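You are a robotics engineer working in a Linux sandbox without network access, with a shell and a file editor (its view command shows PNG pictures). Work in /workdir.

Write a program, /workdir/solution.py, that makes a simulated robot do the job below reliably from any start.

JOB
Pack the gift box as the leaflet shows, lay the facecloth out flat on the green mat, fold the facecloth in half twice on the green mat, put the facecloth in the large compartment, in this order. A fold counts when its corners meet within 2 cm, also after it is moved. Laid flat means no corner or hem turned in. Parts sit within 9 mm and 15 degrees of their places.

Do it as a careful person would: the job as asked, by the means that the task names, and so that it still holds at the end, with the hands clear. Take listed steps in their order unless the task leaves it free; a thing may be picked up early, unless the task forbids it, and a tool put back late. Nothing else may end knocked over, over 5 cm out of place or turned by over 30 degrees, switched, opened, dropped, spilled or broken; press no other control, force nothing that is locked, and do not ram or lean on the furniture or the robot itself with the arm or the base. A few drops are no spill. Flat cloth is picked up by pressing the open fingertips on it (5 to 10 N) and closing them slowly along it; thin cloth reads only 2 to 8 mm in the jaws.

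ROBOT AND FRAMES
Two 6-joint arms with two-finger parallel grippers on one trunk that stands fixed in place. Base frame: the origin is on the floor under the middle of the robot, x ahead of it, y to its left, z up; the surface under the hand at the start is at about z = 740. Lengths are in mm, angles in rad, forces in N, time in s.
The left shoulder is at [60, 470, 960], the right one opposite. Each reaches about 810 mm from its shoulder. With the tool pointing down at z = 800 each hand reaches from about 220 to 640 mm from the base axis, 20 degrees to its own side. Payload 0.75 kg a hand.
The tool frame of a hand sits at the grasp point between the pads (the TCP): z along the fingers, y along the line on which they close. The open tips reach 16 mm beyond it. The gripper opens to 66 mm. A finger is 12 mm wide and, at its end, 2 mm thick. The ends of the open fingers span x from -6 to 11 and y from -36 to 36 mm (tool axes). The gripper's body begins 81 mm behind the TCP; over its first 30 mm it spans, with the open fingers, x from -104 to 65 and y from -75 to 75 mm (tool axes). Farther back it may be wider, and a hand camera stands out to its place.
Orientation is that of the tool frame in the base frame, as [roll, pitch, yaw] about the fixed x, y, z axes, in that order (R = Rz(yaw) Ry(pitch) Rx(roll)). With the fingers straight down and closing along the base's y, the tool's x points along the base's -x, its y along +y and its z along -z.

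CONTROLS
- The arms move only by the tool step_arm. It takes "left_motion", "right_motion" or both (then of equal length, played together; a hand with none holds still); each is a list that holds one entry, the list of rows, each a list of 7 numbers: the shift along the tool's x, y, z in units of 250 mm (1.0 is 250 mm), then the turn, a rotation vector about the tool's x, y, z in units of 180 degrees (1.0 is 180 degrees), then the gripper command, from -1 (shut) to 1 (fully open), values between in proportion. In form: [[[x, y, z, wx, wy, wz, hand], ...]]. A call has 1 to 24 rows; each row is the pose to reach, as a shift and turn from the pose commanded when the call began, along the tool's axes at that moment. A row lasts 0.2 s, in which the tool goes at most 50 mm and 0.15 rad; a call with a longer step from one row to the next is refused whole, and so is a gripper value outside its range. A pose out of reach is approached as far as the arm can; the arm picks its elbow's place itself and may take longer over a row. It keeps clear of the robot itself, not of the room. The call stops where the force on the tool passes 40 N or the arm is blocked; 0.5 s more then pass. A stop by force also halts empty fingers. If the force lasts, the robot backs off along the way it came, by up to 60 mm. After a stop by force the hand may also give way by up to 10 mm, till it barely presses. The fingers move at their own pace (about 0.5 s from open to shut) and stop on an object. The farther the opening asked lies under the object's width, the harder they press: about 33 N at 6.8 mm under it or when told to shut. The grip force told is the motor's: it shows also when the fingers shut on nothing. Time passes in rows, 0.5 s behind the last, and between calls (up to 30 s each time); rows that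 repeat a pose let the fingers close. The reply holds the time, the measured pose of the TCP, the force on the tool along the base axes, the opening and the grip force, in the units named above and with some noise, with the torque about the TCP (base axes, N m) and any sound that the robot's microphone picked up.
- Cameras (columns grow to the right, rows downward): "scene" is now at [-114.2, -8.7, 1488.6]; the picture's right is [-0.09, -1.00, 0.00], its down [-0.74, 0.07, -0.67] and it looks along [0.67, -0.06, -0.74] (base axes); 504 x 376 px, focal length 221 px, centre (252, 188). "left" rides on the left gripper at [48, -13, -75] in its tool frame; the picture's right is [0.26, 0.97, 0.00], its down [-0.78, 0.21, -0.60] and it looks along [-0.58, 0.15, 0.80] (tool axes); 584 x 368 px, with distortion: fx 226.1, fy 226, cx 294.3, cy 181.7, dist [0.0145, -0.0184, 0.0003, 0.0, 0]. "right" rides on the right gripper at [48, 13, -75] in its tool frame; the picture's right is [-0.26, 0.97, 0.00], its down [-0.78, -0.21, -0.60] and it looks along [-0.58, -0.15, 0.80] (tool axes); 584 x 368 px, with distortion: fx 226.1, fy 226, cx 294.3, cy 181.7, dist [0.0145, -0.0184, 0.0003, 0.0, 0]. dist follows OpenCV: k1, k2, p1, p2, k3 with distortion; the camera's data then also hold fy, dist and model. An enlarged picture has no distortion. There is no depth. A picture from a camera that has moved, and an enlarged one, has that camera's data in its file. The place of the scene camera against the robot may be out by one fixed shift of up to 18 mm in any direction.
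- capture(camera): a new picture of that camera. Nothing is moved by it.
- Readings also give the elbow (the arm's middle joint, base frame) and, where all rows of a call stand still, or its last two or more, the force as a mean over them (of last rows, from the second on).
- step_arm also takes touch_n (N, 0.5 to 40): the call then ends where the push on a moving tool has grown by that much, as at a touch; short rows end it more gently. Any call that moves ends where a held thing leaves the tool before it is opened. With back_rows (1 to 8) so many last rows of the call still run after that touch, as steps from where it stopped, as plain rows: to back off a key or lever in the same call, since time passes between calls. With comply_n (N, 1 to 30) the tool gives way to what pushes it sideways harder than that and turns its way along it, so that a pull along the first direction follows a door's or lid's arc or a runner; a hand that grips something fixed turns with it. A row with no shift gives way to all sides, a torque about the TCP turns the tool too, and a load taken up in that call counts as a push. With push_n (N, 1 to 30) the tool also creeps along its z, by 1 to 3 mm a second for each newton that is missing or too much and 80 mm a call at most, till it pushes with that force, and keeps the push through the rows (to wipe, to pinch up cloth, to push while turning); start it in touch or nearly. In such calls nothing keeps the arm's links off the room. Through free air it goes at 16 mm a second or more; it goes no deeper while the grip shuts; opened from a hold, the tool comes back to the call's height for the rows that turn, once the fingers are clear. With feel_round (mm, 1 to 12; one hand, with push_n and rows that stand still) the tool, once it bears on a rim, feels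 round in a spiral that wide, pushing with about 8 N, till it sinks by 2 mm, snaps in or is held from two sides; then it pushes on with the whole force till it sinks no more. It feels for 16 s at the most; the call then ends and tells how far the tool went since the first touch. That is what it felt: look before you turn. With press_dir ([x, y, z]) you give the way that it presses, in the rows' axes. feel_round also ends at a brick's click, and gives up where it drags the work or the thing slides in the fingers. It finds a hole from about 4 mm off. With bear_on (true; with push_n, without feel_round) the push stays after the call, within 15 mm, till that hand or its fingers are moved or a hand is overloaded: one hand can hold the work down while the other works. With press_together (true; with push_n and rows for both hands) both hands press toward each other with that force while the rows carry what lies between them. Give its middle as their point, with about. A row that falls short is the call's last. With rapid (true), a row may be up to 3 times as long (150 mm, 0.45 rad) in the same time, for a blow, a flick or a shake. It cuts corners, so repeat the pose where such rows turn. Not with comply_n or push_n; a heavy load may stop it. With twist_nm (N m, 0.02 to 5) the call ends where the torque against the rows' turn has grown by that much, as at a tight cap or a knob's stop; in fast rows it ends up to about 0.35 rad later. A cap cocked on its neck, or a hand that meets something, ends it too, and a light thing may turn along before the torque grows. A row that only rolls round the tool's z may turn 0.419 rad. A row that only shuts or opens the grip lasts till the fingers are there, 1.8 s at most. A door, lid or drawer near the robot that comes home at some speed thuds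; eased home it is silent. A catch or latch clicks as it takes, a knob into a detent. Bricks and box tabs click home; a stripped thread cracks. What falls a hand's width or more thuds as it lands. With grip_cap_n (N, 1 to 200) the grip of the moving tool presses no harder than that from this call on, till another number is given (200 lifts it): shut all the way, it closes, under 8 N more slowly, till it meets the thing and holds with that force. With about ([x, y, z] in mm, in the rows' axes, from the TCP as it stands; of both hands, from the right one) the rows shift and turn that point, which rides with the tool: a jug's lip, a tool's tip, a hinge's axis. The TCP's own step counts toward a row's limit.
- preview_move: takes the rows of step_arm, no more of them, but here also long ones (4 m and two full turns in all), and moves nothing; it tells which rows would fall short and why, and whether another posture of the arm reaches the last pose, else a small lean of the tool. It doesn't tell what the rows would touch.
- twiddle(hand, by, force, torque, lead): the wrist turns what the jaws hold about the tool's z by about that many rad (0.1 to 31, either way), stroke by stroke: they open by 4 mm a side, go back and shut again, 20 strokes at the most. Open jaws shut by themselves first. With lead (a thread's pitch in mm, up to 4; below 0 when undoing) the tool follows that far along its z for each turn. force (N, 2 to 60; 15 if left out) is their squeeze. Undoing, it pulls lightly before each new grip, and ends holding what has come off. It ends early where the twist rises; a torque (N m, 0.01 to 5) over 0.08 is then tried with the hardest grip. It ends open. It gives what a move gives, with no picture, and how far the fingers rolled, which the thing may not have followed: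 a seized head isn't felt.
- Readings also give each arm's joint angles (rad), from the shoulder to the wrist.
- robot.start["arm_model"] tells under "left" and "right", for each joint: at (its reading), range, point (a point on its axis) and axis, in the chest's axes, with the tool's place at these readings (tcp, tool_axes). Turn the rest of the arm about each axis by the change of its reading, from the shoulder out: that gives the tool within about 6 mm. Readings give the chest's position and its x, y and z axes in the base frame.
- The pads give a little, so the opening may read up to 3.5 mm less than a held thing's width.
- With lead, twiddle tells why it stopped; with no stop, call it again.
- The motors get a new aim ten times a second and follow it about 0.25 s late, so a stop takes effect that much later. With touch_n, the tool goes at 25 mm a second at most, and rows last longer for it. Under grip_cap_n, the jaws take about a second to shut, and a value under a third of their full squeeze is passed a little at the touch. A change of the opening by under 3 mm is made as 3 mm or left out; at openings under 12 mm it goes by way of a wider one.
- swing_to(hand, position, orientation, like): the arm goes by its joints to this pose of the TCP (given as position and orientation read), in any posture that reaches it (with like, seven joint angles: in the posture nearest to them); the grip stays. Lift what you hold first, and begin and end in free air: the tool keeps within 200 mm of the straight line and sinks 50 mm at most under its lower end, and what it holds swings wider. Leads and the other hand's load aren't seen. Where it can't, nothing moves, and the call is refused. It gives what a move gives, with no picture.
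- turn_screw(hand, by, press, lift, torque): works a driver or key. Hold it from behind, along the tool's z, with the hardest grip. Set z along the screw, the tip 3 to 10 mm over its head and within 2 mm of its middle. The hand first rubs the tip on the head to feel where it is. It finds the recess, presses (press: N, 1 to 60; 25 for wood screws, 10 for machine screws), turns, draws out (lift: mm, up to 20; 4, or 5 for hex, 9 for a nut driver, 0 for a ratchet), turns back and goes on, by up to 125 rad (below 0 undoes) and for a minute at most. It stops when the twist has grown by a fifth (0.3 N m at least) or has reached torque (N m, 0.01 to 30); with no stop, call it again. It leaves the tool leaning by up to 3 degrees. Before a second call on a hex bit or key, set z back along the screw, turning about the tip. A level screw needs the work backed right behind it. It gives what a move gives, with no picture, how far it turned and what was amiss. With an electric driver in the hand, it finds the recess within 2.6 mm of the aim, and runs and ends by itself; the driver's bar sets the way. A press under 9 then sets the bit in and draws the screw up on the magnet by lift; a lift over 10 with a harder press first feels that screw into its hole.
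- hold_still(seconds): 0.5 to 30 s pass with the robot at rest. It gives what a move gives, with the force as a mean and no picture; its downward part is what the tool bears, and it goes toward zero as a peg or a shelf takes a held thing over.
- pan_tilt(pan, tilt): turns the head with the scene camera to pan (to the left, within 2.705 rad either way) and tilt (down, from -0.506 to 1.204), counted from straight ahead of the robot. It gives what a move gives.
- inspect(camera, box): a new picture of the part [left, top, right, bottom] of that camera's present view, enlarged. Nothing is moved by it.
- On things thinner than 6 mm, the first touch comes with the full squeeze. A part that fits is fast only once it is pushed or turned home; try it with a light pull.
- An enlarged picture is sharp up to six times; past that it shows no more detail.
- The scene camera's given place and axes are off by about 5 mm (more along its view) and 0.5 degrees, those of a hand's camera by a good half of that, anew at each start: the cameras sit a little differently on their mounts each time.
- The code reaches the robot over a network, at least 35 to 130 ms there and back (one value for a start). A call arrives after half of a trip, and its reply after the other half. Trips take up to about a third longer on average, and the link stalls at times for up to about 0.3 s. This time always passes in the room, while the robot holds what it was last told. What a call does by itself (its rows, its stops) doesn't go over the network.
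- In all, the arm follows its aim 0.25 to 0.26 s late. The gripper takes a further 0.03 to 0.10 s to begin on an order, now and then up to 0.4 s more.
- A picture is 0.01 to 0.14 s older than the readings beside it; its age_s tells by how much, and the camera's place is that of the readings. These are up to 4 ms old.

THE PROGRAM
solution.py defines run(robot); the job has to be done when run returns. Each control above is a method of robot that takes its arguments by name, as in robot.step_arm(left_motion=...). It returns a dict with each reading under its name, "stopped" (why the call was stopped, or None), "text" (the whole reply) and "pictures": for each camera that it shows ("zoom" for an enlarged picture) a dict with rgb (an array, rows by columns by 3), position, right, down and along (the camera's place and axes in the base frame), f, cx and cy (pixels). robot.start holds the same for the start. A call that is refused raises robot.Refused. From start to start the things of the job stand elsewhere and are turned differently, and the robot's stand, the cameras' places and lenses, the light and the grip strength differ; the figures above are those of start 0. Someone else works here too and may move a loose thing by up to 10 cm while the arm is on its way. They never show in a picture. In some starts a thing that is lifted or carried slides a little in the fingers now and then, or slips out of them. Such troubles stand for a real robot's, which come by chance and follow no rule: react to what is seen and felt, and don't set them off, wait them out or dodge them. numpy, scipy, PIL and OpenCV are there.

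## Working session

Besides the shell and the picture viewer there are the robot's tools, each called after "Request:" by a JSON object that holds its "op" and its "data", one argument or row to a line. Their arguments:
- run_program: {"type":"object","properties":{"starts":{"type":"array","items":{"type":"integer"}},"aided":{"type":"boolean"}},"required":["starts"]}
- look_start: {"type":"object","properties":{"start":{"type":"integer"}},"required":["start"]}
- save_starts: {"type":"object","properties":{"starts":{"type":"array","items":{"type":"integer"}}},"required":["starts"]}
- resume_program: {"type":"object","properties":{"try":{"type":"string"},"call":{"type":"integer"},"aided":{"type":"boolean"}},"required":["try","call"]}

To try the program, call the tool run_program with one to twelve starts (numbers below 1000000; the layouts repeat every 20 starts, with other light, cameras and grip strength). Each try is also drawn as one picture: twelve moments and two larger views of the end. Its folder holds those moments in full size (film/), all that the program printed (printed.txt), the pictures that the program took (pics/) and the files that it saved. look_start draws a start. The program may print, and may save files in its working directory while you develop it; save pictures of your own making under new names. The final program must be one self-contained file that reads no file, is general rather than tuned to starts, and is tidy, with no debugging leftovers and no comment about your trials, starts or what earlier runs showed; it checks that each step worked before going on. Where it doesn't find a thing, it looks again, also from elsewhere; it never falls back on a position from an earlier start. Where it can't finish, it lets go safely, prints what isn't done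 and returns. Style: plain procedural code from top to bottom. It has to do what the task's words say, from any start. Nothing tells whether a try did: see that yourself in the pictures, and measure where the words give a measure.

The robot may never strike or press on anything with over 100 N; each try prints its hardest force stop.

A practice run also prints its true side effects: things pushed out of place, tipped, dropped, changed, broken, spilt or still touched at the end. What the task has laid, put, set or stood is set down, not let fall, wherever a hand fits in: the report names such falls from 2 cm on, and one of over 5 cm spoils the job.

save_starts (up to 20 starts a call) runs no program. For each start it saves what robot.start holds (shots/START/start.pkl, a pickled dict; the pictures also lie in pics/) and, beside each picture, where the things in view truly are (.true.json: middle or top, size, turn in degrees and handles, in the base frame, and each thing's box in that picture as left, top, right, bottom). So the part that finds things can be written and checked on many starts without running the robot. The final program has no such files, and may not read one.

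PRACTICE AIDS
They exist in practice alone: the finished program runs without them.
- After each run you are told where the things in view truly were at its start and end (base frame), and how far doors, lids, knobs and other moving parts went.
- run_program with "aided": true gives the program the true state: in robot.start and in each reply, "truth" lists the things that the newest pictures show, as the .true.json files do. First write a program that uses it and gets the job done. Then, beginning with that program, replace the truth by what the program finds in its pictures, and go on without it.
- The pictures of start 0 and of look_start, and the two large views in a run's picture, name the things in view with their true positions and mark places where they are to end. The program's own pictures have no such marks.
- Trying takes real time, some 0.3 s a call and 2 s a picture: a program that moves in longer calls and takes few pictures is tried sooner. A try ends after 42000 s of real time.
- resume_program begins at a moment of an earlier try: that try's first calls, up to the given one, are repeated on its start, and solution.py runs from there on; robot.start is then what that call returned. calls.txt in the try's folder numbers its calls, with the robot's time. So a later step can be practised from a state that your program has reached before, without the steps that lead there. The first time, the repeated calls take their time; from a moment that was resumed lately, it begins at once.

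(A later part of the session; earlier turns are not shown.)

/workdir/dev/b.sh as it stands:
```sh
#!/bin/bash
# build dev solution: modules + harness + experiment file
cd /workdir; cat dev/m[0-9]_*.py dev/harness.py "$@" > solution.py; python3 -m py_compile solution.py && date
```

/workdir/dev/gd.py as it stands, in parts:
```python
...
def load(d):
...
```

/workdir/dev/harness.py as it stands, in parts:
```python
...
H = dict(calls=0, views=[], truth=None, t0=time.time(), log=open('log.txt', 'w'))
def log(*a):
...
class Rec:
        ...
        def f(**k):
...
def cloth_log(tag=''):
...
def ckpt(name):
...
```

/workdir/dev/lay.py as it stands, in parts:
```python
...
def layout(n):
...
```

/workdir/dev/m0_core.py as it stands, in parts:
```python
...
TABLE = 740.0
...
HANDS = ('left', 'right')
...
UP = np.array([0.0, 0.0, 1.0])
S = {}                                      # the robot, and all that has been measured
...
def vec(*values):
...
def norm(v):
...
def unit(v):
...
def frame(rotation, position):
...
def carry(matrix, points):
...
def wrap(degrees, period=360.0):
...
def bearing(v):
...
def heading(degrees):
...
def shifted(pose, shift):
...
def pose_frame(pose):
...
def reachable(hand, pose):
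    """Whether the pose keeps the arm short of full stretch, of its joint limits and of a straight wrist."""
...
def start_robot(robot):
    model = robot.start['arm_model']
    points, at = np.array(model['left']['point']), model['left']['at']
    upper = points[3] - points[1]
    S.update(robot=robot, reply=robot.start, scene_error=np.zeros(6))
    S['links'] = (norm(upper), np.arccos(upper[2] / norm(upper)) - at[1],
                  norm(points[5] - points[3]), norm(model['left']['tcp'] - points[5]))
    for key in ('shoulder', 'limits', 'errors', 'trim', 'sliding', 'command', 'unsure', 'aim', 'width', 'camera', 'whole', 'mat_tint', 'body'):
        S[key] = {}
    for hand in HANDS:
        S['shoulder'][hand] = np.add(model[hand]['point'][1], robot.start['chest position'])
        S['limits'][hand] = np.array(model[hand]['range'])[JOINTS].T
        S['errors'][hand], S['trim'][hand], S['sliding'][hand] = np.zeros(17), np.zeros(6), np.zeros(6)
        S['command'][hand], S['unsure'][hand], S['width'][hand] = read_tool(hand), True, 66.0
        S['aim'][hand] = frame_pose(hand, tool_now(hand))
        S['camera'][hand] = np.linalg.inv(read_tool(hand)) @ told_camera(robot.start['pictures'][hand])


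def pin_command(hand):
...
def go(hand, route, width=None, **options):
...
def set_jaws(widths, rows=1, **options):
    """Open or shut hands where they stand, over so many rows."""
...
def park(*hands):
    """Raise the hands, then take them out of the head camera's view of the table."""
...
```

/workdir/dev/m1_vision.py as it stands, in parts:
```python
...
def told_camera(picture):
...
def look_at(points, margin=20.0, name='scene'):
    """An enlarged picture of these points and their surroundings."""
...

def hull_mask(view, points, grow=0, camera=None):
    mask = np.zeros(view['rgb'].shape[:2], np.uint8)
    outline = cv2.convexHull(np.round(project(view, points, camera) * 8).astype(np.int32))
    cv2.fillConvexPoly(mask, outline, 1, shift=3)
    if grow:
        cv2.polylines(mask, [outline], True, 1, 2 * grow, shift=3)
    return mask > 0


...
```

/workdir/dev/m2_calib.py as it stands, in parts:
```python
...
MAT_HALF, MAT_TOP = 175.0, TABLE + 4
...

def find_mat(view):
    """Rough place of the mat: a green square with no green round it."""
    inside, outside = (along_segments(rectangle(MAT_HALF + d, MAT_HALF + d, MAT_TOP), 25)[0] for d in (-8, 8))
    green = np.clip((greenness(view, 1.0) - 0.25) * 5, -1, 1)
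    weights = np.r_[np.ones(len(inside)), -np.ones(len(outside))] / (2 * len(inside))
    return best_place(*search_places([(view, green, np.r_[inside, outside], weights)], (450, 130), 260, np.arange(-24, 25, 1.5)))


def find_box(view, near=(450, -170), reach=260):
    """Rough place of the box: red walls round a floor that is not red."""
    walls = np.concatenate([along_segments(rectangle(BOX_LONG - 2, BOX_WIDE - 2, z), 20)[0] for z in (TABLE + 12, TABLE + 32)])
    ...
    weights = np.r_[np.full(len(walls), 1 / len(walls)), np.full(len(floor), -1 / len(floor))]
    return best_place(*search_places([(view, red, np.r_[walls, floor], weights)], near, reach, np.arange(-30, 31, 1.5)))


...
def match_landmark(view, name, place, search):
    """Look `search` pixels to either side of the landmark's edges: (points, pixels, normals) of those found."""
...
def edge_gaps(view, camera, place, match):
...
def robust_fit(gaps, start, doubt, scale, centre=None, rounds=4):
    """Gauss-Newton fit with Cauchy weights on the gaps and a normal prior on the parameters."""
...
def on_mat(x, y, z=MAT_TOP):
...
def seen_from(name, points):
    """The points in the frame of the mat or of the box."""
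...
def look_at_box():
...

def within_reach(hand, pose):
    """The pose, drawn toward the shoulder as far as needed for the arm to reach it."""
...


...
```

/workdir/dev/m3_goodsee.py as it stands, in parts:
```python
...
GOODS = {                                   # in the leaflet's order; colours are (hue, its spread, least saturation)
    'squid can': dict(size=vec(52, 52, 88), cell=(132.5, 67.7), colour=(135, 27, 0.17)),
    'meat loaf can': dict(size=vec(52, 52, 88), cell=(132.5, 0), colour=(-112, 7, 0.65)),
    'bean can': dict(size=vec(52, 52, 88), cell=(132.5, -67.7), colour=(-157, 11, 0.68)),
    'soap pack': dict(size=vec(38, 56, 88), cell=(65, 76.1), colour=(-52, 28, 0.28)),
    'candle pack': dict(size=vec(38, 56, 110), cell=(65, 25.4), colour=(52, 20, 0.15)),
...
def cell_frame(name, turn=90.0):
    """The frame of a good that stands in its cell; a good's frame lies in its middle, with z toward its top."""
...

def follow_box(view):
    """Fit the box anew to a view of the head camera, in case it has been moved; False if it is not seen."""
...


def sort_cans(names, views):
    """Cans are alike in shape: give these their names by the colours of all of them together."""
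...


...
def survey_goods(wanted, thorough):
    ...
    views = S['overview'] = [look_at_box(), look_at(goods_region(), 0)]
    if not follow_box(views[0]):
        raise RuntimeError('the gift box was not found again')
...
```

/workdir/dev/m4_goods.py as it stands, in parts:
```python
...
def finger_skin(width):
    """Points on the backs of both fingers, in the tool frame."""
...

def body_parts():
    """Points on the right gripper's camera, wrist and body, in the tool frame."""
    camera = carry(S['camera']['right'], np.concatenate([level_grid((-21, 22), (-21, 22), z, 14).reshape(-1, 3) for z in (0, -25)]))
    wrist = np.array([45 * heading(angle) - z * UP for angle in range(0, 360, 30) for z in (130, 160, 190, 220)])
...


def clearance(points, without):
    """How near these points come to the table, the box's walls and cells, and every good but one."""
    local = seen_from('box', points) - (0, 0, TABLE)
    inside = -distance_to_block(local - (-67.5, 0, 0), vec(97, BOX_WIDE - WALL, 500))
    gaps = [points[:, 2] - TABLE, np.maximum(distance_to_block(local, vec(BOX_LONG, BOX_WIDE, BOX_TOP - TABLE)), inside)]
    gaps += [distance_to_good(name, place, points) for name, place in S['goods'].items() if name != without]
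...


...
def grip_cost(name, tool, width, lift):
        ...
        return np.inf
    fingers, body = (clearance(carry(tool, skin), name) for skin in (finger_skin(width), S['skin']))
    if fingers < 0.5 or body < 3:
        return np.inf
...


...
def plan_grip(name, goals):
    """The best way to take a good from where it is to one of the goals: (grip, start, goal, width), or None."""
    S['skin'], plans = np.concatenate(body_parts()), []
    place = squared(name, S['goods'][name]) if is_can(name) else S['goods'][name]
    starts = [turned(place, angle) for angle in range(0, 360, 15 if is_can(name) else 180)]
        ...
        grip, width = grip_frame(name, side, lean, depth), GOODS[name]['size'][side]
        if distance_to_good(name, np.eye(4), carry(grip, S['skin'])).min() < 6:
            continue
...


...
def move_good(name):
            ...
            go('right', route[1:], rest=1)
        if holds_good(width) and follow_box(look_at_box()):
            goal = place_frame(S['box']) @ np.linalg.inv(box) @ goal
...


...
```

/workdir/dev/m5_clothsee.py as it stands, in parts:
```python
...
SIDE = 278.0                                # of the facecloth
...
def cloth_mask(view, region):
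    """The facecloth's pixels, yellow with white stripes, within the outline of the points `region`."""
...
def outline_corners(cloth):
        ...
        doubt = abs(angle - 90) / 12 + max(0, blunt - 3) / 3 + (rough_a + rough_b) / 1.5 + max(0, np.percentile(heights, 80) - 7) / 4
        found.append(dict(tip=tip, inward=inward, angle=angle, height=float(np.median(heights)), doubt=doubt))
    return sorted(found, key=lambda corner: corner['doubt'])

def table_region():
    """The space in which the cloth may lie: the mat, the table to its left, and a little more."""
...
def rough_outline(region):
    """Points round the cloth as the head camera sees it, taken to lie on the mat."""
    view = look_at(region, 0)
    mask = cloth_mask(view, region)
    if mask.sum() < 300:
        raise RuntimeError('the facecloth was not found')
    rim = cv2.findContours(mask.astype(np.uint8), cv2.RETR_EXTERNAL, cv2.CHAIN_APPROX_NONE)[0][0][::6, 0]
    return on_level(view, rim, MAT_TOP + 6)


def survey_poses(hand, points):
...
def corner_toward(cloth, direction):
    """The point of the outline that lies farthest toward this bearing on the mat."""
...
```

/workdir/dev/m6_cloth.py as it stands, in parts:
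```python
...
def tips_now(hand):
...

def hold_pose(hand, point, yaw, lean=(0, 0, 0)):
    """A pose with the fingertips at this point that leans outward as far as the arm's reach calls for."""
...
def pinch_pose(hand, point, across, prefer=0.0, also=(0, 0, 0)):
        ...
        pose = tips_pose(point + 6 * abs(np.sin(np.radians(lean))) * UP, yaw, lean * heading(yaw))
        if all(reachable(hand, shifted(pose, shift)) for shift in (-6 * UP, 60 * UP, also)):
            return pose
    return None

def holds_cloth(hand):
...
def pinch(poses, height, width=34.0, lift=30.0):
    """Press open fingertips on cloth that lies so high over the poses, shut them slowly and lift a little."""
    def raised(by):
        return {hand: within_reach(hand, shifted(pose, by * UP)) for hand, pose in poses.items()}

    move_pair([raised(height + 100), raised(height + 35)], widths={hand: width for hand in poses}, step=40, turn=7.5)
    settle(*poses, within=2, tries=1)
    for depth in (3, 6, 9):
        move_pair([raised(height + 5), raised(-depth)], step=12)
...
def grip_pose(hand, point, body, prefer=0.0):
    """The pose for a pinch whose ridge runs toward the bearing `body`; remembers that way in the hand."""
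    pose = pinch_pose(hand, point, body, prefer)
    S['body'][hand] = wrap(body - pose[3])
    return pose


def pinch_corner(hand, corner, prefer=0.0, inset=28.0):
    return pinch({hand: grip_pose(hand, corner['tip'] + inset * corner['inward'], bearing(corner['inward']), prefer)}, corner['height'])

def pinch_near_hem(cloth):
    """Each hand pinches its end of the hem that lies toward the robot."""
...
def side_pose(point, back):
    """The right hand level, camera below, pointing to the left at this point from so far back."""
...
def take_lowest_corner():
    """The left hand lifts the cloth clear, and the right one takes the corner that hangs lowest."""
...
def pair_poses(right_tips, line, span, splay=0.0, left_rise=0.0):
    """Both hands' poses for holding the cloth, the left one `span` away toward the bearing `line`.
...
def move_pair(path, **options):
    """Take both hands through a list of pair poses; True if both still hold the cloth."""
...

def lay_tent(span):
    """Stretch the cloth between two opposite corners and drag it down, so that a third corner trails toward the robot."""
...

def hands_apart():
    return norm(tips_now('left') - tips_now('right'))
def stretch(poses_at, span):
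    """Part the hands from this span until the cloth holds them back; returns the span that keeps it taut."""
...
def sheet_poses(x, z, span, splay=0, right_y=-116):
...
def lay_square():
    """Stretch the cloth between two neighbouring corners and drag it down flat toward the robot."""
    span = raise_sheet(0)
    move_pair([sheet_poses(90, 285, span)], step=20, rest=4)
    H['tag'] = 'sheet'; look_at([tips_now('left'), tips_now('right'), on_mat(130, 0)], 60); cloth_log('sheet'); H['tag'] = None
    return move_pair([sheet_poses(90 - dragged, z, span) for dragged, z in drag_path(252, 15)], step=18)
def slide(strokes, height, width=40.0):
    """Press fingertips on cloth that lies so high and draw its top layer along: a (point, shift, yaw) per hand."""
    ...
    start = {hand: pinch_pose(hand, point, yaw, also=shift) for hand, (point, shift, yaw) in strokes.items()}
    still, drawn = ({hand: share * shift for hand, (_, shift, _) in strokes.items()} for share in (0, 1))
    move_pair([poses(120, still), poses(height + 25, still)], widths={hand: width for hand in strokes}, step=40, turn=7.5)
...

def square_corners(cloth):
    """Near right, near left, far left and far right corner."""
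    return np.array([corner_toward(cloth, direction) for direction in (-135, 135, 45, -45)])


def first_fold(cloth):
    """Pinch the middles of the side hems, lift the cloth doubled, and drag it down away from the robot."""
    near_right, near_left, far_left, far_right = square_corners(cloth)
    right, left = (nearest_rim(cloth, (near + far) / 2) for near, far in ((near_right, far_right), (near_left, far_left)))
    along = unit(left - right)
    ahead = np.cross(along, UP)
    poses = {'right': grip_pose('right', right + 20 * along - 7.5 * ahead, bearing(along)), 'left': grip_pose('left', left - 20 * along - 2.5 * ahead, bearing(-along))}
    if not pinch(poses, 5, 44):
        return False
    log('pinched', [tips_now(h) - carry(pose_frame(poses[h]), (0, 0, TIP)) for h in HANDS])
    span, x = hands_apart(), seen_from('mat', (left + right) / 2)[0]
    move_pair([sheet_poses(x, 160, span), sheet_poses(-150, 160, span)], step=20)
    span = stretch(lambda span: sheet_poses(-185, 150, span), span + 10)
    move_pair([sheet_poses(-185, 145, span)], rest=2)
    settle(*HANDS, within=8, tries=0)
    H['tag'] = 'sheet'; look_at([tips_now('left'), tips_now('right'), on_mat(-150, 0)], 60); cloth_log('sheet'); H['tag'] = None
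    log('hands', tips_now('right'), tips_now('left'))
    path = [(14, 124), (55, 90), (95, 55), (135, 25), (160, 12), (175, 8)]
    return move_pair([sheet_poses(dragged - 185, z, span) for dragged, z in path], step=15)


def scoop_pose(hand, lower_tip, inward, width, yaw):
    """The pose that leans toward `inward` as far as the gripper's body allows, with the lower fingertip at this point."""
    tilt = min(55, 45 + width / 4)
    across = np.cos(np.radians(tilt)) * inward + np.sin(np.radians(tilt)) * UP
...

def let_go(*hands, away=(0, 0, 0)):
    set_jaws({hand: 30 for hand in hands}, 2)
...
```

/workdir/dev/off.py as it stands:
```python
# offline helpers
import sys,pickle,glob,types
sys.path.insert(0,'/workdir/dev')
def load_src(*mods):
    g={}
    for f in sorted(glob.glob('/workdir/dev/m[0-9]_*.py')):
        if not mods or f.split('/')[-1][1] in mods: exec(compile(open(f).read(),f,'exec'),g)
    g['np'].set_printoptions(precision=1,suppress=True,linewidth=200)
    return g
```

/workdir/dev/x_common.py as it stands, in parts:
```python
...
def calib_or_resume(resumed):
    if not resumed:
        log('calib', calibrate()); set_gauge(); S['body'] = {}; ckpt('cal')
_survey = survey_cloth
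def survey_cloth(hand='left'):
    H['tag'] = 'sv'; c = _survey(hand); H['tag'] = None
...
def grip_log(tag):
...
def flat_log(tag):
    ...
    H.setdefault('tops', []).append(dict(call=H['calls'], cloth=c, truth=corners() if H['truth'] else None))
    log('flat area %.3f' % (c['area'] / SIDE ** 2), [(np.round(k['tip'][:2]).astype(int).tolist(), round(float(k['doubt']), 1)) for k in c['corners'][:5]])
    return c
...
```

View /workdir/v/a.png

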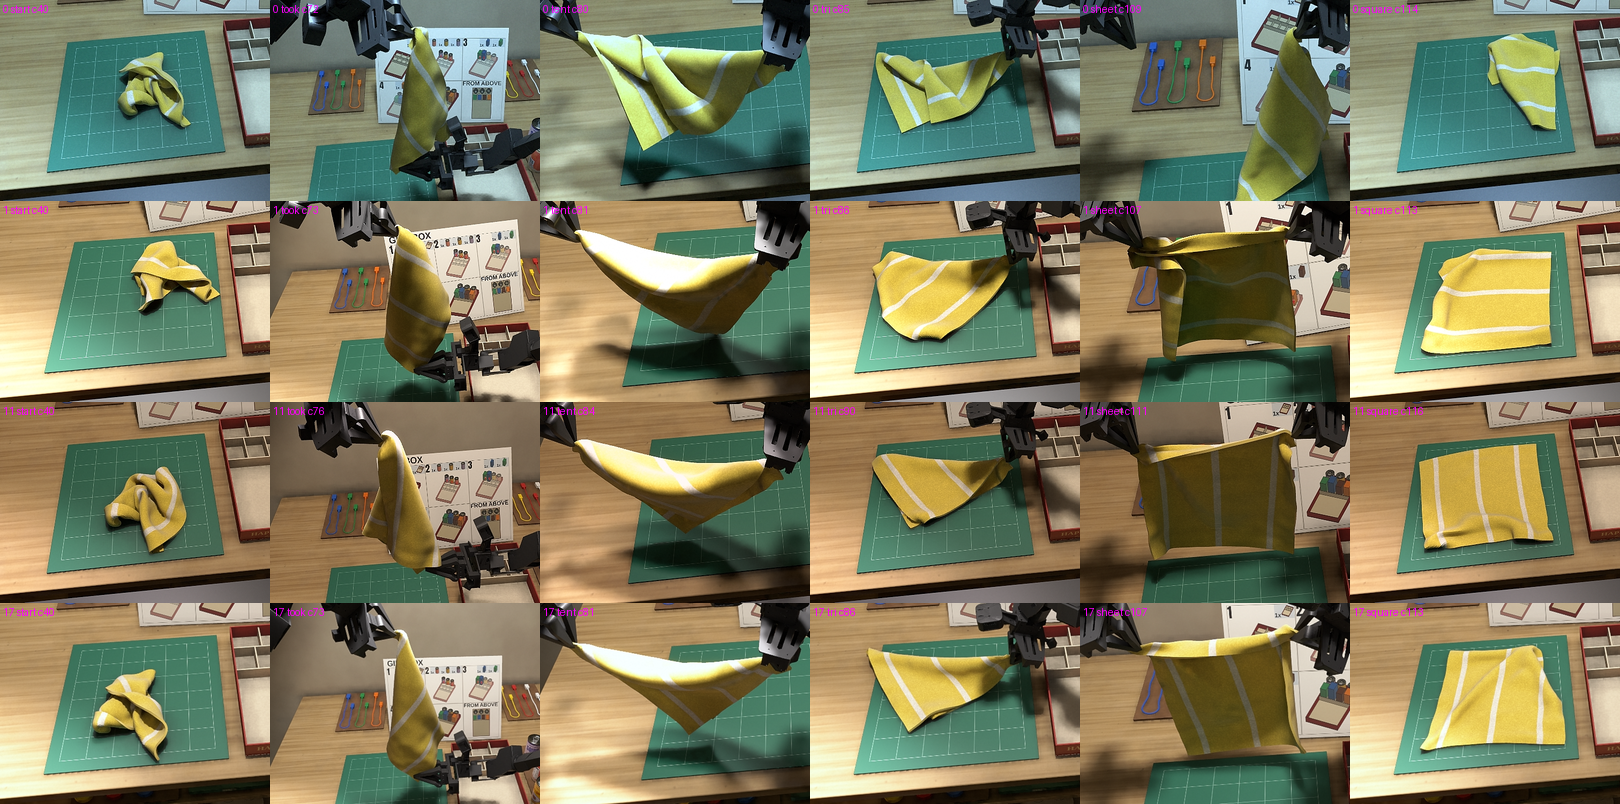

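```bash
cd /workdir && grep -h "flat area\|cloth fine\|cloth laid" runs/017_start17/log.txt | cut -c1-200; python3 - <<'EOF'
p='/workdir/dev/m4_goods.py'; s=open(p).read()
s=s.replace('''def body_parts():
    """Points on the right gripper's camera, wrist and body, in the tool frame."""
    camera = carry(S['camera']['right'], np''','''def body_parts(hand='right'):
    """Points on a gripper's camera, wrist and body, in the tool frame."""
    camera = carry(S['camera'][hand], np''')
s=s.replace('''def clearance(points, without):
    """How near these points come to the table, the box's walls and cells, and every good but one."""''','''def clearance(points, without=None):
    """How near these points come to the box's walls and cells, and to every good but one."""''')
s=s.replace('''    gaps = [points[:, 2] - TABLE, np.maximum(''','''    gaps = [np.maximum(''')
s=s.replace('''    fingers, body = (clearance(carry(tool, skin), name) for skin in (finger_skin(width), S['skin']))
''','''    skins = carry(tool, finger_skin(width)), carry(tool, S['skin']['right'])
    fingers, body = (min(clearance(points, name), points[:, 2].min() - TABLE) for points in skins)
''')
s=s.replace("    S['skin'], plans = np.concatenate(body_parts()), []\n","    plans = []\n").replace("carry(grip, S['skin'])","carry(grip, S['skin']['right'])")
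s=s.replace("follow_box(look_at_box())","follow('box', look_at_box())")
# move the gripper's shape to the core
i,j=s.index("def body_parts("),s.index("def clearance(")
body=s[i:j]; s=s[:i]+s[j:]
open(p,'w').write(s)
p='/workdir/dev/m1_vision.py'; s=open(p).read()
s=s.replace("def hull_mask(",body+"def hull_mask(")
open(p,'w').write(s)
p='/workdir/dev/m0_core.py'; s=open(p).read()
s=s.replace("'whole', 'mat_tint', 'body'):","'whole',\n                'mat_tint', 'skin', 'body', 'goods'):")
s=s.replace("""told_camera(robot.start['pictures'][hand])
""","""told_camera(robot.start['pictures'][hand])
        S['skin'][hand] = np.concatenate(body_parts(hand))
""")
open(p,'w').write(s)

p='/workdir/dev/m3_goodsee.py'; s=open(p).read()
i,j=s.index("def follow_box(view):"),s.index("def sort_cans(")
s=s[:i]+s[j:]
s=s.replace("follow_box(views[0])","follow('box', views[0])")
open(p,'w').write(s)
p='/workdir/dev/m2_calib.py'; s=open(p).read()
s=s.replace('''def find_mat(view):''','''def find_mat(view, near=(450, 130), reach=260):''').replace("weights)], (450, 130), 260,","weights)], near, reach,")
s=s.replace('''def within_reach(''','''def follow(name, view):
    """Fit the mat or the box anew to a view of the head camera, in case it has been moved; False if it is not seen."""
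    for place in (S[name], None):
        if place is None:
            view = look_at([S[name] * (1, 1, 0) + (x, y, TABLE) for x in (-280, 280) for y in (-280, 280)], 0)
            place = dict(mat=find_mat, box=find_box)[name](view, S[name], 130)[0]
        for search in (14, 9, 5, 3):
            match = match_landmark(view, name, place, search)
            place = robust_fit(lambda x: edge_gaps(view, view['frame'], x, match), place, vec(10, 10, 3), search / 4, rounds=3)
        close = np.sum(abs(edge_gaps(view, view['frame'], place, match)) < 0.8)
        log(name, place - S[name], close, len(match[0]))
        if close > max(45, 0.55 * len(match[0])):
            S[name] = place if norm(place - S[name]) > 0.8 else S[name]
            return True
    return False


def within_reach(''')
open(p,'w').write(s)

p='/workdir/dev/m5_clothsee.py'; s=open(p).read()
s=s.replace("found.append(dict(tip=tip, inward=inward, angle=angle,","found.append(dict(tip=tip, inward=inward, sides=(np.r_[u, 0], np.r_[v, 0]), angle=angle,")
s=s.replace('''    view = look_at(region, 0)
    rows, columns = np.nonzero(cloth_mask(view, region))
    if len(rows) < 300:
        raise RuntimeError('the facecloth was not found on the mat')
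''','''    view = look_at(region, 0)
    follow('mat', view)
    rows, columns = np.nonzero(cloth_mask(view, region))
    if len(rows) < 300:
        rows, columns = np.nonzero(cloth_mask(view := look_at(table_region(), 0), table_region()))
    if len(rows) < 300:
        raise RuntimeError('the facecloth was not found')
''')
s+='''

def square_corners(cloth):
    """Near right, near left, far left and far right corner."""
    return np.array([corner_toward(cloth, direction) for direction in (-135, 135, 45, -45)])


def hem_lengths(cloth):
    """Of the near, left, far and right hem."""
    corners = square_corners(cloth)
    return np.linalg.norm(np.roll(corners, -1, axis=0) - corners, axis=1)


def bulge(cloth):
    """How far the outline strays from the straight lines between the four corners."""
    corners = np.float32(square_corners(cloth)[:, :2])
    return max(abs(cv2.pointPolygonTest(corners, (float(x), float(y)), True)) for x, y in cloth['outline'][::4])


def lies_flat(cloth):
    """Whether the whole square of the cloth is seen, and on the mat."""
    on = abs(seen_from('mat', square_corners(cloth))[:, :2]).max() < MAT_HALF
    return on and cloth['area'] > 0.965 * SIDE ** 2 and hem_lengths(cloth).min() > SIDE - 11 and bulge(cloth) < 14


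def near_hem_is_free(cloth):
    """Whether both ends of the hem toward the robot look like true corners."""
    return cloth['area'] > 0.6 * SIDE ** 2 and SIDE - 22 < hem_lengths(cloth)[0] < SIDE + 25
'''
open(p,'w').write(s)

p='/workdir/dev/m6_cloth.py'; s=open(p).read()
i,j=s.index("def square_corners("),s.index("def first_fold(")
s=s[:i]+s[j:]
s=s.replace('''def hold_pose(hand, point, yaw, lean=(0, 0, 0)):''','''def clear_of_box(hand, pose):
    return clearance(carry(pose_frame(pose), S['skin'][hand])) > 8


def hold_pose(hand, point, yaw, lean=(0, 0, 0)):''')
s=s.replace('''        if all(reachable(hand, shifted(pose, shift)) for shift in (-6 * UP, 60 * UP, also)):
            return pose
''','''        if all(reachable(hand, shifted(pose, shift)) and clear_of_box(hand, shifted(pose, shift)) for shift in (-6 * UP, 60 * UP, also)):
            return pose
''')
s=s.replace('''    def raised(by):
        return {hand: within_reach(hand, shifted(pose, by * UP)) for hand, pose in poses.items()}

''','''    def raised(by):
        return {hand: within_reach(hand, shifted(pose, by * UP)) for hand, pose in poses.items()}

    if any(pose is None for pose in poses.values()):
        return False
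''')
s=s.replace("    S['body'][hand] = wrap(body - pose[3])\n","    S['body'][hand] = 0.0 if pose is None else wrap(body - pose[3])\n")
i,j=s.index("def pinch_corner("),s.index("def pinch_near_hem(")
s=s[:i]+s[j:]
i,j=s.index("def lay_tent("),s.index("def hands_apart(")
s=s[:i]+'''def tent_poses(dragged, z, span, splay=0, left_rise=0):
    return pair_poses(on_mat(-135, -95, MAT_TOP + z) + dragged * heading(-15), 75, span, splay, left_rise)


def lay_tent():
    """Stretch the cloth between two opposite corners and drag it down, so that a third corner trails toward the robot."""
    span = hands_apart()
    start = tent_poses(60, 300, 0.93 * span)
    move_pair([{hand: (S['aim'][hand] + start[hand]) / 2 for hand in HANDS}, start], step=25, turn=5)
    span = stretch(lambda span: tent_poses(60, 300, span), span)
    if not move_pair([tent_poses(0, 225, span)], step=20, rest=3):
        return False
    H['tag'] = 'tent'; look_at([tips_now('left'), tips_now('right'), on_mat(-150, 50)], 60); cloth_log('tent'); H['tag'] = None
    return move_pair([tent_poses(15, 175, span), tent_poses(115, 85, span, -10), tent_poses(160, 60, span, -20, -50)], step=18)


'''+s[j:]
s=s.replace('''    move_pair([sheet_poses(90, 285, span)], step=20, rest=4)
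''','''    if not move_pair([sheet_poses(90, 285, span)], step=20, rest=4):
        return False
''')
s=s.replace('''    still, drawn = (''','''    if any(pose is None for pose in start.values()):
        return
    still, drawn = (''')
i=s.index("def let_go(")
letgo=s[i:]; s=s[:i].rstrip()+'\n'
s=s.replace("def first_fold(",letgo+'''

def put_down():
    """Lower whatever the hands still hold onto the mat, let go of it, and take them away."""
    shut = [hand for hand in HANDS if S['width'][hand] < 5]
    holding = [hand for hand in shut if holds_cloth(hand)]
    if len(holding) == 2 and S['aim']['left'][2] > MAT_TOP + 70:
        move_pair([sheet_poses(x, z, min(hands_apart(), 240)) for x, z in ((60, 250), (-110, 15))], step=20)
    elif len(holding) == 1 and (S['aim'][holding[0]][2] > MAT_TOP + 45):
        hand, other = holding[0], HANDS[holding[0] == 'left']
        set_jaws({other: 40})
        park(other)
        way = (0, -1, 0) if hand == 'right' else (0, 1, 0)
        stops = [on_mat(x, y * way[1], MAT_TOP + z) for x, y, z in ((30, -20, min(340, S['aim'][hand][2] - MAT_TOP)), (-100, 90, 12))]
        go(hand, [hold_pose(hand, point, S['aim'][hand][3]) for point in stops], step=20)
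    if shut:
        let_go(*shut)
    park(*HANDS)


def open_out(attempt):
    """Find two neighbouring corners of a cloth that lies anyhow, and lay it down by them."""
    cloth = survey_cloth()
    tips = sorted(cloth['corners'], key=lambda corner: -norm(corner['tip'] - cloth['middle']))[:3]
    tips = tips[attempt % len(tips):] + tips[:attempt % len(tips)]
    for corner in tips:
        inward = unit(cloth['middle'] - corner['tip'])
        pose = grip_pose('left', corner['tip'] + (26 if corner['doubt'] < 4 else 18) * inward, bearing(inward))
        if pose is not None:
            break
    if not pinch({'left': pose}, corner['height']):
        return
    grip_log('first')
    if not take_lowest_corner():
        return
    H['tag'] = 'took'; look_at([tips_now('left'), tips_now('right')], 70); H['tag'] = None; grip_log('took')
    if not lay_tent():
        return
    let_go('left')
    held, corners = tips_now('right'), survey_cloth()['corners']
    for corner in [corner for corner in corners if 150 < norm(corner['tip'] - held) < 300][:1]:
        hem = max(corner['sides'], key=lambda side: side @ (held - corner['tip']))
        if pinch({'left': grip_pose('left', corner['tip'] + 28 * corner['inward'], bearing(hem))}, corner['height']):
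            grip_log('apex')
            lay_square()


def draw_out(cloth):
    """Draw the far hem away, which unrolls the near one and brings the cloth to the middle of the mat."""
    rim = seen_from('mat', np.c_[cloth['outline'], np.zeros(len(cloth['outline']))])
    y = seen_from('mat', cloth['middle'])[1]
    x = rim[abs(rim[:, 1] - y) < 15, 0].max()
    if cloth['area'] > 0.7 * SIDE ** 2 and x < 132:
        slide({'left': (on_mat(x - 18, y), (142 - x) * heading(S['mat'][2]), S['mat'][2])}, 5)
        park('left')


def flatten_cloth():
    """Open the cloth out and lay it down again until it lies flat; returns its top view."""
    openings = layings = 0
    for _ in range(16):
        cloth = flat_log('flat')
        if lies_flat(cloth):
            return cloth
        if near_hem_is_free(cloth) and layings < 2:
            layings += 1
            if pinch_near_hem(cloth):
                grip_log('near')
                lay_square()
        else:
            open_out(openings // 2)
            openings, layings = openings + 1, 0
        put_down()
        draw_out(flat_log('laid'))
        if S['reply']['clock'] > H.get('limit', 1e9):
            return flat_log('flat')
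    raise RuntimeError('the facecloth does not lie flat')


def first_fold(''')
open(p,'w').write(s)
p='/workdir/dev/x_common.py'; s=open(p).read()
s=s.replace("""    log('flat area %.3f' % (c['area'] / SIDE ** 2), [(np.round(k['tip'][:2]).astype(int).tolist(), round(float(k['doubt']), 1)) for k in c['corners'][:5]])""","""    log(tag, 'area %.3f' % (c['area'] / SIDE ** 2), 'hems', hem_lengths(c), 'bulge %.0f' % bulge(c), 'flat', lies_flat(c), 'open', H['truth']['facecloth']['lies_open'] if H['truth'] else '')""")
s=s.replace("""S['body'] = {}; ckpt('cal')""","""ckpt('cal')
    S['skin'] = {hand: np.concatenate(body_parts(hand)) for hand in HANDS}
    if not S.get('goods'): S['goods'] = {name: cell_frame(name) for name in GOODS}""")
s+='''_play = play
def play(paths, widths, **options):
    if len(S.get('goods', ())) == 7 and H.get('watch'):
        for hand, poses in paths.items():
            gap, k = min((clearance(carry(pose_frame(p), S['skin'][hand])), k) for k, p in enumerate(poses))
            if gap < 8: log('CLOSE', hand, round(gap), poses[k], traceback.extract_stack()[-4].name)
    return _play(paths, widths, **options)
'''
open(p,'w').write(s)
EOF
cat > dev/x11.py <<'EOF'
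def experiment(resumed):
    calib_or_resume(resumed)
    H['watch'] = True; H['limit'] = S['reply']['clock'] + 330
    c = flatten_cloth(); print(lies_flat(c), H['truth']['facecloth']['lies_open']); ckpt('fine')
EOF
cat dev/lay.py | head -30
```

```text
[123 199s 3r] flat area 0.885 [([362, -16], 0.9), ([654, 242], 1.2), ([652, 38], 3.5), ([377, 266], 6.3)]
[139 232s 122r] cloth laid [[581, -8, 752], [331, 6, 747], [316, 280, 749], [584, 278, 747]] sides [250, 274, 268, 286] 0.91
[139 232s 122r] flat area 0.965 [([587, 280], 0.5), ([588, -8], 0.9), ([326, 4], 1.5), ([401, 283], 2.0), ([348, 295], 3.9)]
[145 246s 151r] cloth fine [[613, -16, 753], [331, 9, 747], [342, 275, 748], [626, 268, 747]] sides [283, 266, 284, 284] 0.97
[145 246s 151r] flat area 1.031 [([629, 271], 0.7), ([328, 7], 0.8), ([619, -17], 1.0), ([342, 209], 5.7)]
[160 283s 279r] flat area 0.601 [([531, 272], 0.7), ([378, -15], 0.8), ([546, -9], 1.4), ([379, 273], 4.1)]
[183 325s 380r] flat area 0.385 [([360, 3], 0.3), ([494, 224], 0.6), ([353, 141], 1.2), ([555, 161], 3.5), ([552, 110], 5.6)]
import json,numpy as np,cv2
COL={'squid can':(200,120,160),'meat loaf can':(0,220,240),'bean can':(90,110,250),'soap pack':(60,180,40),'candle pack':(220,90,30),'coffee pack':(30,50,100),'biscuit pack':(0,140,255),'gift box':(30,30,170),'gift goods board':(90,110,140)}
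def layout(n):
    t=json.load(open(f'/workdir/shots/{n}/pics/000_scene.true.json')); t=t if isinstance(t,list) else t['things']
    return {x['name']:x for x in t if 'centre' in x}
if __name__=='__main__':
    W=np.full((4*290,5*330,3),235,np.uint8); s=0.5
    for n in range(20):
        L=layout(n); ox,oy=(n%5)*330,(n//5)*290
        P=lambda p:(int(ox+(-p[1]-10)*s),int(oy+(740-p[0])*s))
        for name in ['gift goods board','gift box']+list(COL)[:7]:
            t=L[name]; c=np.array(t['centre'][:2]); a=np.radians(t['yaw']); sx,sy=t['size'][:2]
            if t['tilt']>45: sx=t['size'][2]
            if 'can' in name.split(): cv2.circle(W,P(c),13,COL[name],-1)
            else:
                R=np.array([[np.cos(a),-np.sin(a)],[np.sin(a),np.cos(a)]])
                q=np.array([P(c+R@(i*sx/2,j*sy/2)) for i,j in((1,1),(1,-1),(-1,-1),(-1,1))])
                cv2.fillConvexPoly(W,q,COL[name]) if 'gift' not in name else cv2.polylines(W,[q],True,COL[name],1)
        cv2.putText(W,str(n),(ox+5,oy+20),0,0.6,(0,0,0),2)
    cv2.imwrite('/workdir/v/a.png',W)
```

```bash
cd /workdir && sed -i "s/cloth\['area'\] > 0.965 \* SIDE/cloth['area'] > 0.995 * SIDE/" dev/m5_clothsee.py && cat > dev/t25.py <<'EOF'
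from gd import *
from lay import layout
load('/workdir/runs/028_start5')
S['errors']={h:np.zeros(17) for h in HANDS}; S['skin']={h:np.concatenate(body_parts(h)) for h in HANDS}
def cl(h,p): return clearance(carry(pose_frame(p),S['skin'][h]))
def pair(f):
    try: P=f()
    except RuntimeError as e: return '  X'
    return '%3d'%min(cl(h,p) for h,p in P.items())
for n in range(20):
    L=layout(n); m,b=L['green mat'],L['gift box']; S['mat']=vec(*m['centre'][:2],m['yaw']+90); S['box']=vec(*b['centre'][:2],b['yaw']+90)
    S['goods']={k:cell_frame(k) for k in GOODS}; o=[]
    for bl in (0,180):
        S['body']={'right':0,'left':bl}
        o+=[pair(lambda:tent_poses(*a)) for a in((60,300,350),(0,225,350),(115,85,350,-10),(160,60,350,-20,-50))]
    o+=['|']+[pair(lambda:sheet_poses(x,z,245)) for x,z in((0,295),(90,285),(-69,126),(-166,15))]
    p=grip_pose('right',on_mat(-5,-120),S['mat'][2]+90); o+=['| mid', 'None' if p is None else '%3d %s'%(cl('right',p),p[3:].round())]
    o+=[pair(lambda:sheet_poses(x,z,245)) for x,z in((0,160),(-50,25),(-10,8))]
    near=vec(S['box'][0]-95,S['mat'][1]-90,TABLE+150)
    o+=['| side']+['%3d'%cl('right',side_pose(near+d,k)) for d,k in(((45,0,10),175),((38,0,0),90),((38,-55,0),-4))]
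    print('%2d'%n,*o)
EOF
cd dev; python3 t25.py
```

```text
 0 297 263  99  55 297 263  99  55 | 258 218 147  64 | mid  44 [91. -0.  0.] 155  59  50 | side  24  25  28
 1 284 250  94  43 284 250  94  43 | 241 200 141  60 | mid  11 [90.  0. 12.] 137  47  27 | side  24  25  28
 2 285 257  93  51 285 257  93  51 | 242 194 145  64 | mid  14 [68.  6. 14.] 138  63  29 | side  24  25  28
 3 281 249  85  43 281 249  85  43 | 236 179 138  58 | mid  20 [46. 13. 13.] 128  62  27 | side  24  25  27
 4 277 246  86  49 277 246  86  49 | 236 188 142  62 | mid  12 [70.  6. 17.] 132  56  25 | side  24  25  28
 5 271 238  89  56 271 238  89  56 | 235 183 145  80 | mid  13 [77.  7. 29.] 137  60  29 | side  21  28  28
 6 275 247  82  47 275 247  82  47 | 233 184 136  58 | mid  15 [61.  9. 16.] 126  58  25 | side  24  25  26
 7 282 252  90  44 282 252  90  44 | 237 186 142  62 | mid  14 [59.  9. 15.] 130  61  28 | side  24  25  28
 8 298 262  97  54 298 262  97  54 | 260 220 146  61 | mid  40 [92. -0.  0.] 156  57  46 | side  24  25  28
 9 295 265  97  56 295 265  97  56 | 257 220 147  62 | mid  31 [89.  0.  0.] 155  55  38 | side  24  25  28
10 301 267  97  59 301 267  97  59 | 263 221 149  62 | mid  27 [89.  0.  0.] 158  57  34 | side  23  25  28
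11 300 269  98  60 300 269  98  60 | 260 218 150  63 | mid  38 [91. -0.  0.] 158  61  45 | side  24  25  28
12 274 243  88  50 274 243  88  50 | 233 182 143  63 | mid  13 [61. 12. 21.] 126  52  24 | side  23  26  28
13 283 254  93  48 283 254  93  48 | 240 191 146  66 | mid  13 [69.  6. 17.] 137  62  28 | side  24  25  28
14 297 260  97  53 297 260  97  53 | 260 220 144  61 | mid  29 [89.  0.  0.] 151  50  36 | side  24  25  28
15 283 257  96  49 283 257  96  49 | 245 197 151  76 | mid  23 [94. -2. 24.] 141  73  54 | side  21  27  28
16 303 279 112  72 303 279 112  72 | 265 227 161  85 | mid  58 [88.  0.  3.] 165  83  66 | side  22  27  28
17 278 246  86  39 278 246  86  39 | 232 178 137  60 | mid   8 [60.  9. 16.] 129  57  19 | side  24  25  28
18 269 236  81  33 269 236  81  33 | 227 170 135  62 | mid  20 [48. 16. 18.] 117  56  22 | side  25  25  28
19 273 244  82  42 273 244  82  42 | 230 178 136  58 | mid  10 [62.  8. 16.] 123  55  21 | side  24  25  28
```

```bash
cd /workdir && cat > dev/t26.py <<'EOF'
from gd import *
from lay import layout
load('/workdir/runs/028_start5')
S['errors']={h:np.zeros(17) for h in HANDS}; S['skin']={h:np.concatenate(body_parts(h)) for h in HANDS}
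def cl(h,p): return clearance(carry(pose_frame(p),S['skin'][h]))
Ls=[layout(n) for n in range(20)]
for x,y in ((-5,-120),(-25,-120),(-25,-105),(-25,-95),(-15,-100),(-30,-135)):
  o=[]
  for L in Ls:
    m,b=L['green mat'],L['gift box']; S['mat']=vec(*m['centre'][:2],m['yaw']+90); S['box']=vec(*b['centre'][:2],b['yaw']+90)
    S['goods']={k:cell_frame(k) for k in GOODS}
    p=grip_pose('right',on_mat(x,y),S['mat'][2]+90); o+=['None' if p is None else '%d/%d'%(round(90+S['mat'][2]-p[3]),round(norm(p[4:])))]
  print(x,y,*o)
EOF
cd dev; python3 t26.py; cd ..; dev/b.sh dev/x_common.py dev/x11.py
```

```text
-5 -120 0/0 0/12 20/15 45/18 20/18 10/30 30/18 30/18 0/0 0/0 0/0 0/0 30/24 20/18 0/0 0/24 0/3 30/18 45/24 30/18
-25 -120 0/0 0/6 0/15 20/15 10/15 0/30 10/15 10/15 0/0 0/0 0/0 0/0 10/21 0/18 0/0 0/18 0/0 20/15 30/21 20/15
-25 -105 0/0 0/12 0/18 20/18 10/21 0/36 10/18 10/18 0/0 0/0 0/0 0/0 10/27 10/21 0/0 0/24 0/3 20/18 20/24 20/21
-25 -95 0/3 0/15 0/21 20/21 10/24 0/42 10/21 0/24 0/0 0/3 0/0 0/3 20/27 0/27 0/0 0/27 0/6 20/21 20/27 20/24
-15 -100 0/3 0/15 10/21 20/21 10/24 0/42 20/21 20/21 0/0 0/3 0/0 0/3 20/27 10/24 0/0 0/27 0/6 20/24 30/27 20/24
-30 -135 0/0 0/3 0/9 20/9 10/12 0/24 10/9 10/9 0/0 0/0 0/0 0/0 10/18 10/12 0/0 0/12 0/0 20/12 30/15 20/12
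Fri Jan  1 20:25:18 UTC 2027
```

```bash
cd /workdir && python3 - <<'EOF'
p='/workdir/dev/m6_cloth.py'; s=open(p).read()
s=s.replace('''    return clearance(carry(pose_frame(pose), S['skin'][hand])) > 8
''','''    """Whether the gripper's body, which is a cross seen from the fingers, keeps off the box and the goods."""
    skin = S['skin'][hand]
    return clearance(carry(pose_frame(pose), skin[(abs(skin[:, 0]) < 50) | (abs(skin[:, 1]) < 40)])) > 8
''')
s=s.replace("and x < 132:","and x < 124:").replace("(142 - x) * heading","(132 - x) * heading")
open(p,'w').write(s)
EOF
cd dev; python3 t26.py | head -2; cd ..; dev/b.sh dev/x_common.py dev/x11.py
```

```text
-5 -120 0/0 0/12 10/18 45/18 20/18 10/30 0/21 30/18 0/0 0/0 0/0 0/0 30/24 10/21 0/0 0/24 0/3 30/18 45/24 30/18
-25 -120 0/0 0/6 0/15 0/18 0/18 0/30 0/18 0/18 0/0 0/0 0/0 0/0 10/21 0/18 0/0 0/18 0/0 10/18 10/21 10/18
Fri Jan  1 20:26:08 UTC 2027
```

Request:
{"op": "run_program", "data": {
  "starts": [2,3,4,6],
  "aided": true
}}

```text
start 2: the program ran to its end; ended at 407 s after 223 calls; force stops 0; side effects: none; picture: runs/029_start2/film.png
truly, at the start (base frame, mm): gift box middle [501.0, -175.0, 760.0], turned -90.0 degrees; squid can middle [601.0, -353.0, 790.0], turned -120.0 degrees; meat loaf can middle [472.0, -520.0, 784.0], turned 63.0 degrees; bean can middle [501.0, -353.0, 790.0], turned -40.0 degrees; soap pack middle [476.0, -425.0, 790.0], turned 91.0 degrees; candle pack middle [372.0, -443.0, 801.0], turned -94.0 degrees; coffee pack middle [630.0, -443.0, 791.0], turned -88.0 degrees; biscuit pack middle [404.0, -361.0, 796.0], turned 4.0 degrees; facecloth middle [467.0, 132.0, 768.0], its own corners [[456.0, 203.0, 762.0], [502.0, 141.0, 746.0],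 [537.0, 180.0, 763.0], [342.0, 75.0, 754.0]], 22% lying open; green mat top [490.0, 136.0, 744.0], turned -92.0 degrees; large compartment top [434.0, -175.0, 743.0], turned -90.0 degrees; green mat middle [490.0, 136.0, 742.0], turned -92.0 degrees; gift goods board middle [501.0, -395.0, 743.0], turned -90.0 degrees
truly, at the end (base frame, mm): gift box middle [501.0, -175.0, 760.0], turned -90.0 degrees; squid can middle [601.0, -353.0, 790.0], turned -120.0 degrees; meat loaf can middle [472.0, -520.0, 784.0], turned 63.0 degrees; bean can middle [501.0, -353.0, 790.0], turned -40.0 degrees; soap pack middle [476.0, -425.0, 790.0], turned 91.0 degrees; candle pack middle [372.0, -443.0, 801.0], turned -94.0 degrees; coffee pack middle [630.0, -443.0, 791.0], turned -88.0 degrees; biscuit pack middle [404.0, -361.0, 796.0], turned 4.0 degrees; facecloth middle [466.0, 139.0, 747.0], its own corners [[334.0, 282.0, 747.0], [612.0, 264.0, 747.0], [578.0, -13.0, 747.0], [301.0, 26.0, 747.0]], 94% lying open; green mat top [490.0, 136.0, 744.0], turned -92.0 degrees; large compartment top [434.0, -175.0, 743.0], turned -90.0 degrees
False 0.94

start 3: the program ran to its end; ended at 488 s after 276 calls; force stops 0; side effects: none; picture: runs/029_start3/film.png
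truly, at the start (base frame, mm): gift box middle [501.0, -175.0, 760.0], turned -90.0 degrees; squid can middle [601.0, -353.0, 790.0], turned -120.0 degrees; meat loaf can middle [387.0, -356.0, 790.0], turned -44.0 degrees; bean can middle [501.0, -353.0, 790.0], turned -40.0 degrees; soap pack middle [473.0, -478.0, 790.0], turned -32.0 degrees; candle pack middle [369.0, -467.0, 801.0], turned -40.0 degrees; coffee pack middle [630.0, -443.0, 791.0], turned -88.0 degrees; biscuit pack middle [563.0, -525.0, 790.0], turned -93.0 degrees; facecloth middle [492.0, 94.0, 766.0], its own corners [[484.0, 163.0, 755.0], [526.0, 101.0, 746.0], [553.0, 146.0, 759.0], [365.0, 34.0, 751.0]], 23% lying open; green mat top [498.0, 132.0, 744.0], turned -89.0 degrees; large compartment top [434.0, -175.0, 743.0], turned -90.0 degrees; green mat middle [498.0, 132.0, 742.0], turned -89.0 degrees; gift goods board middle [501.0, -395.0, 743.0], turned -90.0 degrees
truly, at the end (base frame, mm): gift box middle [508.0, -176.0, 760.0], turned -91.0 degrees; squid can middle [601.0, -353.0, 790.0], turned -120.0 degrees; meat loaf can middle [387.0, -356.0, 790.0], turned -44.0 degrees; bean can middle [501.0, -353.0, 790.0], turned -40.0 degrees; soap pack middle [473.0, -478.0, 790.0], turned -32.0 degrees; candle pack middle [369.0, -467.0, 801.0], turned -40.0 degrees; coffee pack middle [630.0, -443.0, 791.0], turned -88.0 degrees; biscuit pack middle [563.0, -525.0, 790.0], turned -93.0 degrees; facecloth middle [466.0, 130.0, 747.0], its own corners [[584.0, -7.0, 748.0], [318.0, -1.0, 744.0], [318.0, 265.0, 747.0], [601.0, 267.0, 747.0]], 94% lying open; green mat top [498.0, 132.0, 744.0], turned -89.0 degrees; large compartment top [440.0, -176.0, 743.0], turned -91.0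 degrees
False 0.94

start 4: the program ran to its end; ended at 356 s after 217 calls; force stops 0; side effects: face towel is still touched; picture: runs/029_start4/film.png
truly, at the start (base frame, mm): gift box middle [451.0, -125.0, 760.0], turned -90.0 degrees; squid can middle [551.0, -303.0, 790.0], turned -120.0 degrees; meat loaf can middle [321.0, -382.0, 790.0], turned -97.0 degrees; bean can middle [451.0, -361.0, 790.0], turned -103.0 degrees; soap pack middle [364.0, -472.0, 784.0], turned -138.0 degrees; candle pack middle [472.0, -485.0, 795.0], turned -116.0 degrees; coffee pack middle [580.0, -393.0, 791.0], turned -88.0 degrees; biscuit pack middle [333.0, -298.0, 796.0], turned 78.0 degrees; facecloth middle [492.0, 129.0, 766.0], its own corners [[448.0, 185.0, 763.0], [521.0, 147.0, 746.0], [512.0, 199.0, 748.0], [418.0, 12.0, 748.0]], 23% lying open; green mat top [436.0, 188.0, 744.0], turned -90.0 degrees; large compartment top [384.0, -125.0, 743.0], turned -90.0 degrees; gift goods board middle [451.0, -345.0, 743.0], turned -90.0 degrees; green mat middle [436.0, 188.0, 742.0], turned -90.0 degrees
truly, at the end (base frame, mm): gift box middle [451.0, -125.0, 760.0], turned -90.0 degrees; squid can middle [551.0, -303.0, 790.0], turned -120.0 degrees; meat loaf can middle [321.0, -382.0, 790.0], turned -97.0 degrees; soap pack middle [364.0, -472.0, 784.0], turned -138.0 degrees; candle pack middle [472.0, -485.0, 795.0], turned -116.0 degrees; coffee pack middle [580.0, -393.0, 791.0], turned -88.0 degrees; biscuit pack middle [333.0, -298.0, 796.0], turned 78.0 degrees; facecloth middle [479.0, 216.0, 758.0], its own corners [[459.0, 19.0, 802.0], [367.0, 255.0, 761.0], [618.0, 377.0, 758.0], [383.0, 265.0, 747.0]], 46%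 lying open; green mat top [436.0, 188.0, 744.0], turned -90.0 degrees; large compartment top [384.0, -125.0, 743.0], turned -90.0 degrees; green mat middle [436.0, 188.0, 742.0], turned -90.0 degrees; gift leaflet middle [764.0, -23.0, 873.0], turned -86.0 degrees; gift goods board middle [451.0, -345.0, 743.0], turned -90.0 degrees
RuntimeError: the right hand cannot reach [460. 209. 819.]

start 6: the program ran to its end; ended at 389 s after 224 calls; force stops 0; side effects: face towel is still touched; picture: runs/029_start6/film.png
truly, at the start (base frame, mm): gift box middle [451.0, -125.0, 760.0], turned -90.0 degrees; squid can middle [551.0, -303.0, 790.0], turned -120.0 degrees; meat loaf can middle [364.0, -470.0, 784.0], turned -106.0 degrees; bean can middle [389.0, -292.0, 790.0], turned 150.0 degrees; soap pack middle [494.0, -393.0, 790.0], turned -87.0 degrees; candle pack middle [489.0, -478.0, 795.0], turned -122.0 degrees; coffee pack middle [580.0, -393.0, 791.0], turned -88.0 degrees; biscuit pack middle [369.0, -373.0, 796.0], turned 59.0 degrees; facecloth middle [462.0, 205.0, 766.0], its own corners [[454.0, 269.0, 768.0], [494.0, 210.0, 746.0], [510.0, 261.0, 751.0], [335.0, 153.0, 750.0]], 24% lying open; green mat top [438.0, 180.0, 744.0], turned -89.0 degrees; large compartment top [384.0, -125.0, 743.0], turned -90.0 degrees; gift goods board middle [451.0, -345.0, 743.0], turned -90.0 degrees; green mat middle [438.0, 180.0, 742.0], turned -89.0 degrees
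truly, at the end (base frame, mm): gift box middle [451.0, -125.0, 760.0], turned -90.0 degrees; squid can middle [551.0, -303.0, 790.0], turned -120.0 degrees; meat loaf can middle [364.0, -470.0, 784.0], turned -106.0 degrees; bean can middle [389.0, -292.0, 790.0], turned 150.0 degrees; soap pack middle [494.0, -393.0, 790.0], turned -87.0 degrees; candle pack middle [489.0, -478.0, 795.0], turned -122.0 degrees; coffee pack middle [580.0, -393.0, 791.0], turned -88.0 degrees; biscuit pack middle [369.0, -373.0, 796.0], turned 59.0 degrees; facecloth middle [482.0, 223.0, 758.0], its own corners [[459.0, 19.0, 810.0], [384.0, 258.0, 747.0], [609.0, 395.0, 751.0], [399.0, 257.0, 747.0]], 43% lying open; green mat top [438.0, 180.0, 744.0], turned -89.0 degrees; large compartment top [384.0, -125.0, 743.0], turned -90.0 degrees; green mat middle [438.0, 180.0, 742.0], turned -89.0 degrees; gift leaflet middle [761.0, -2.0, 873.0], turned -92.0 degrees; gift goods board middle [451.0, -345.0, 743.0], turned -90.0 degrees
RuntimeError: the right hand cannot reach [467. 197. 820.]
```

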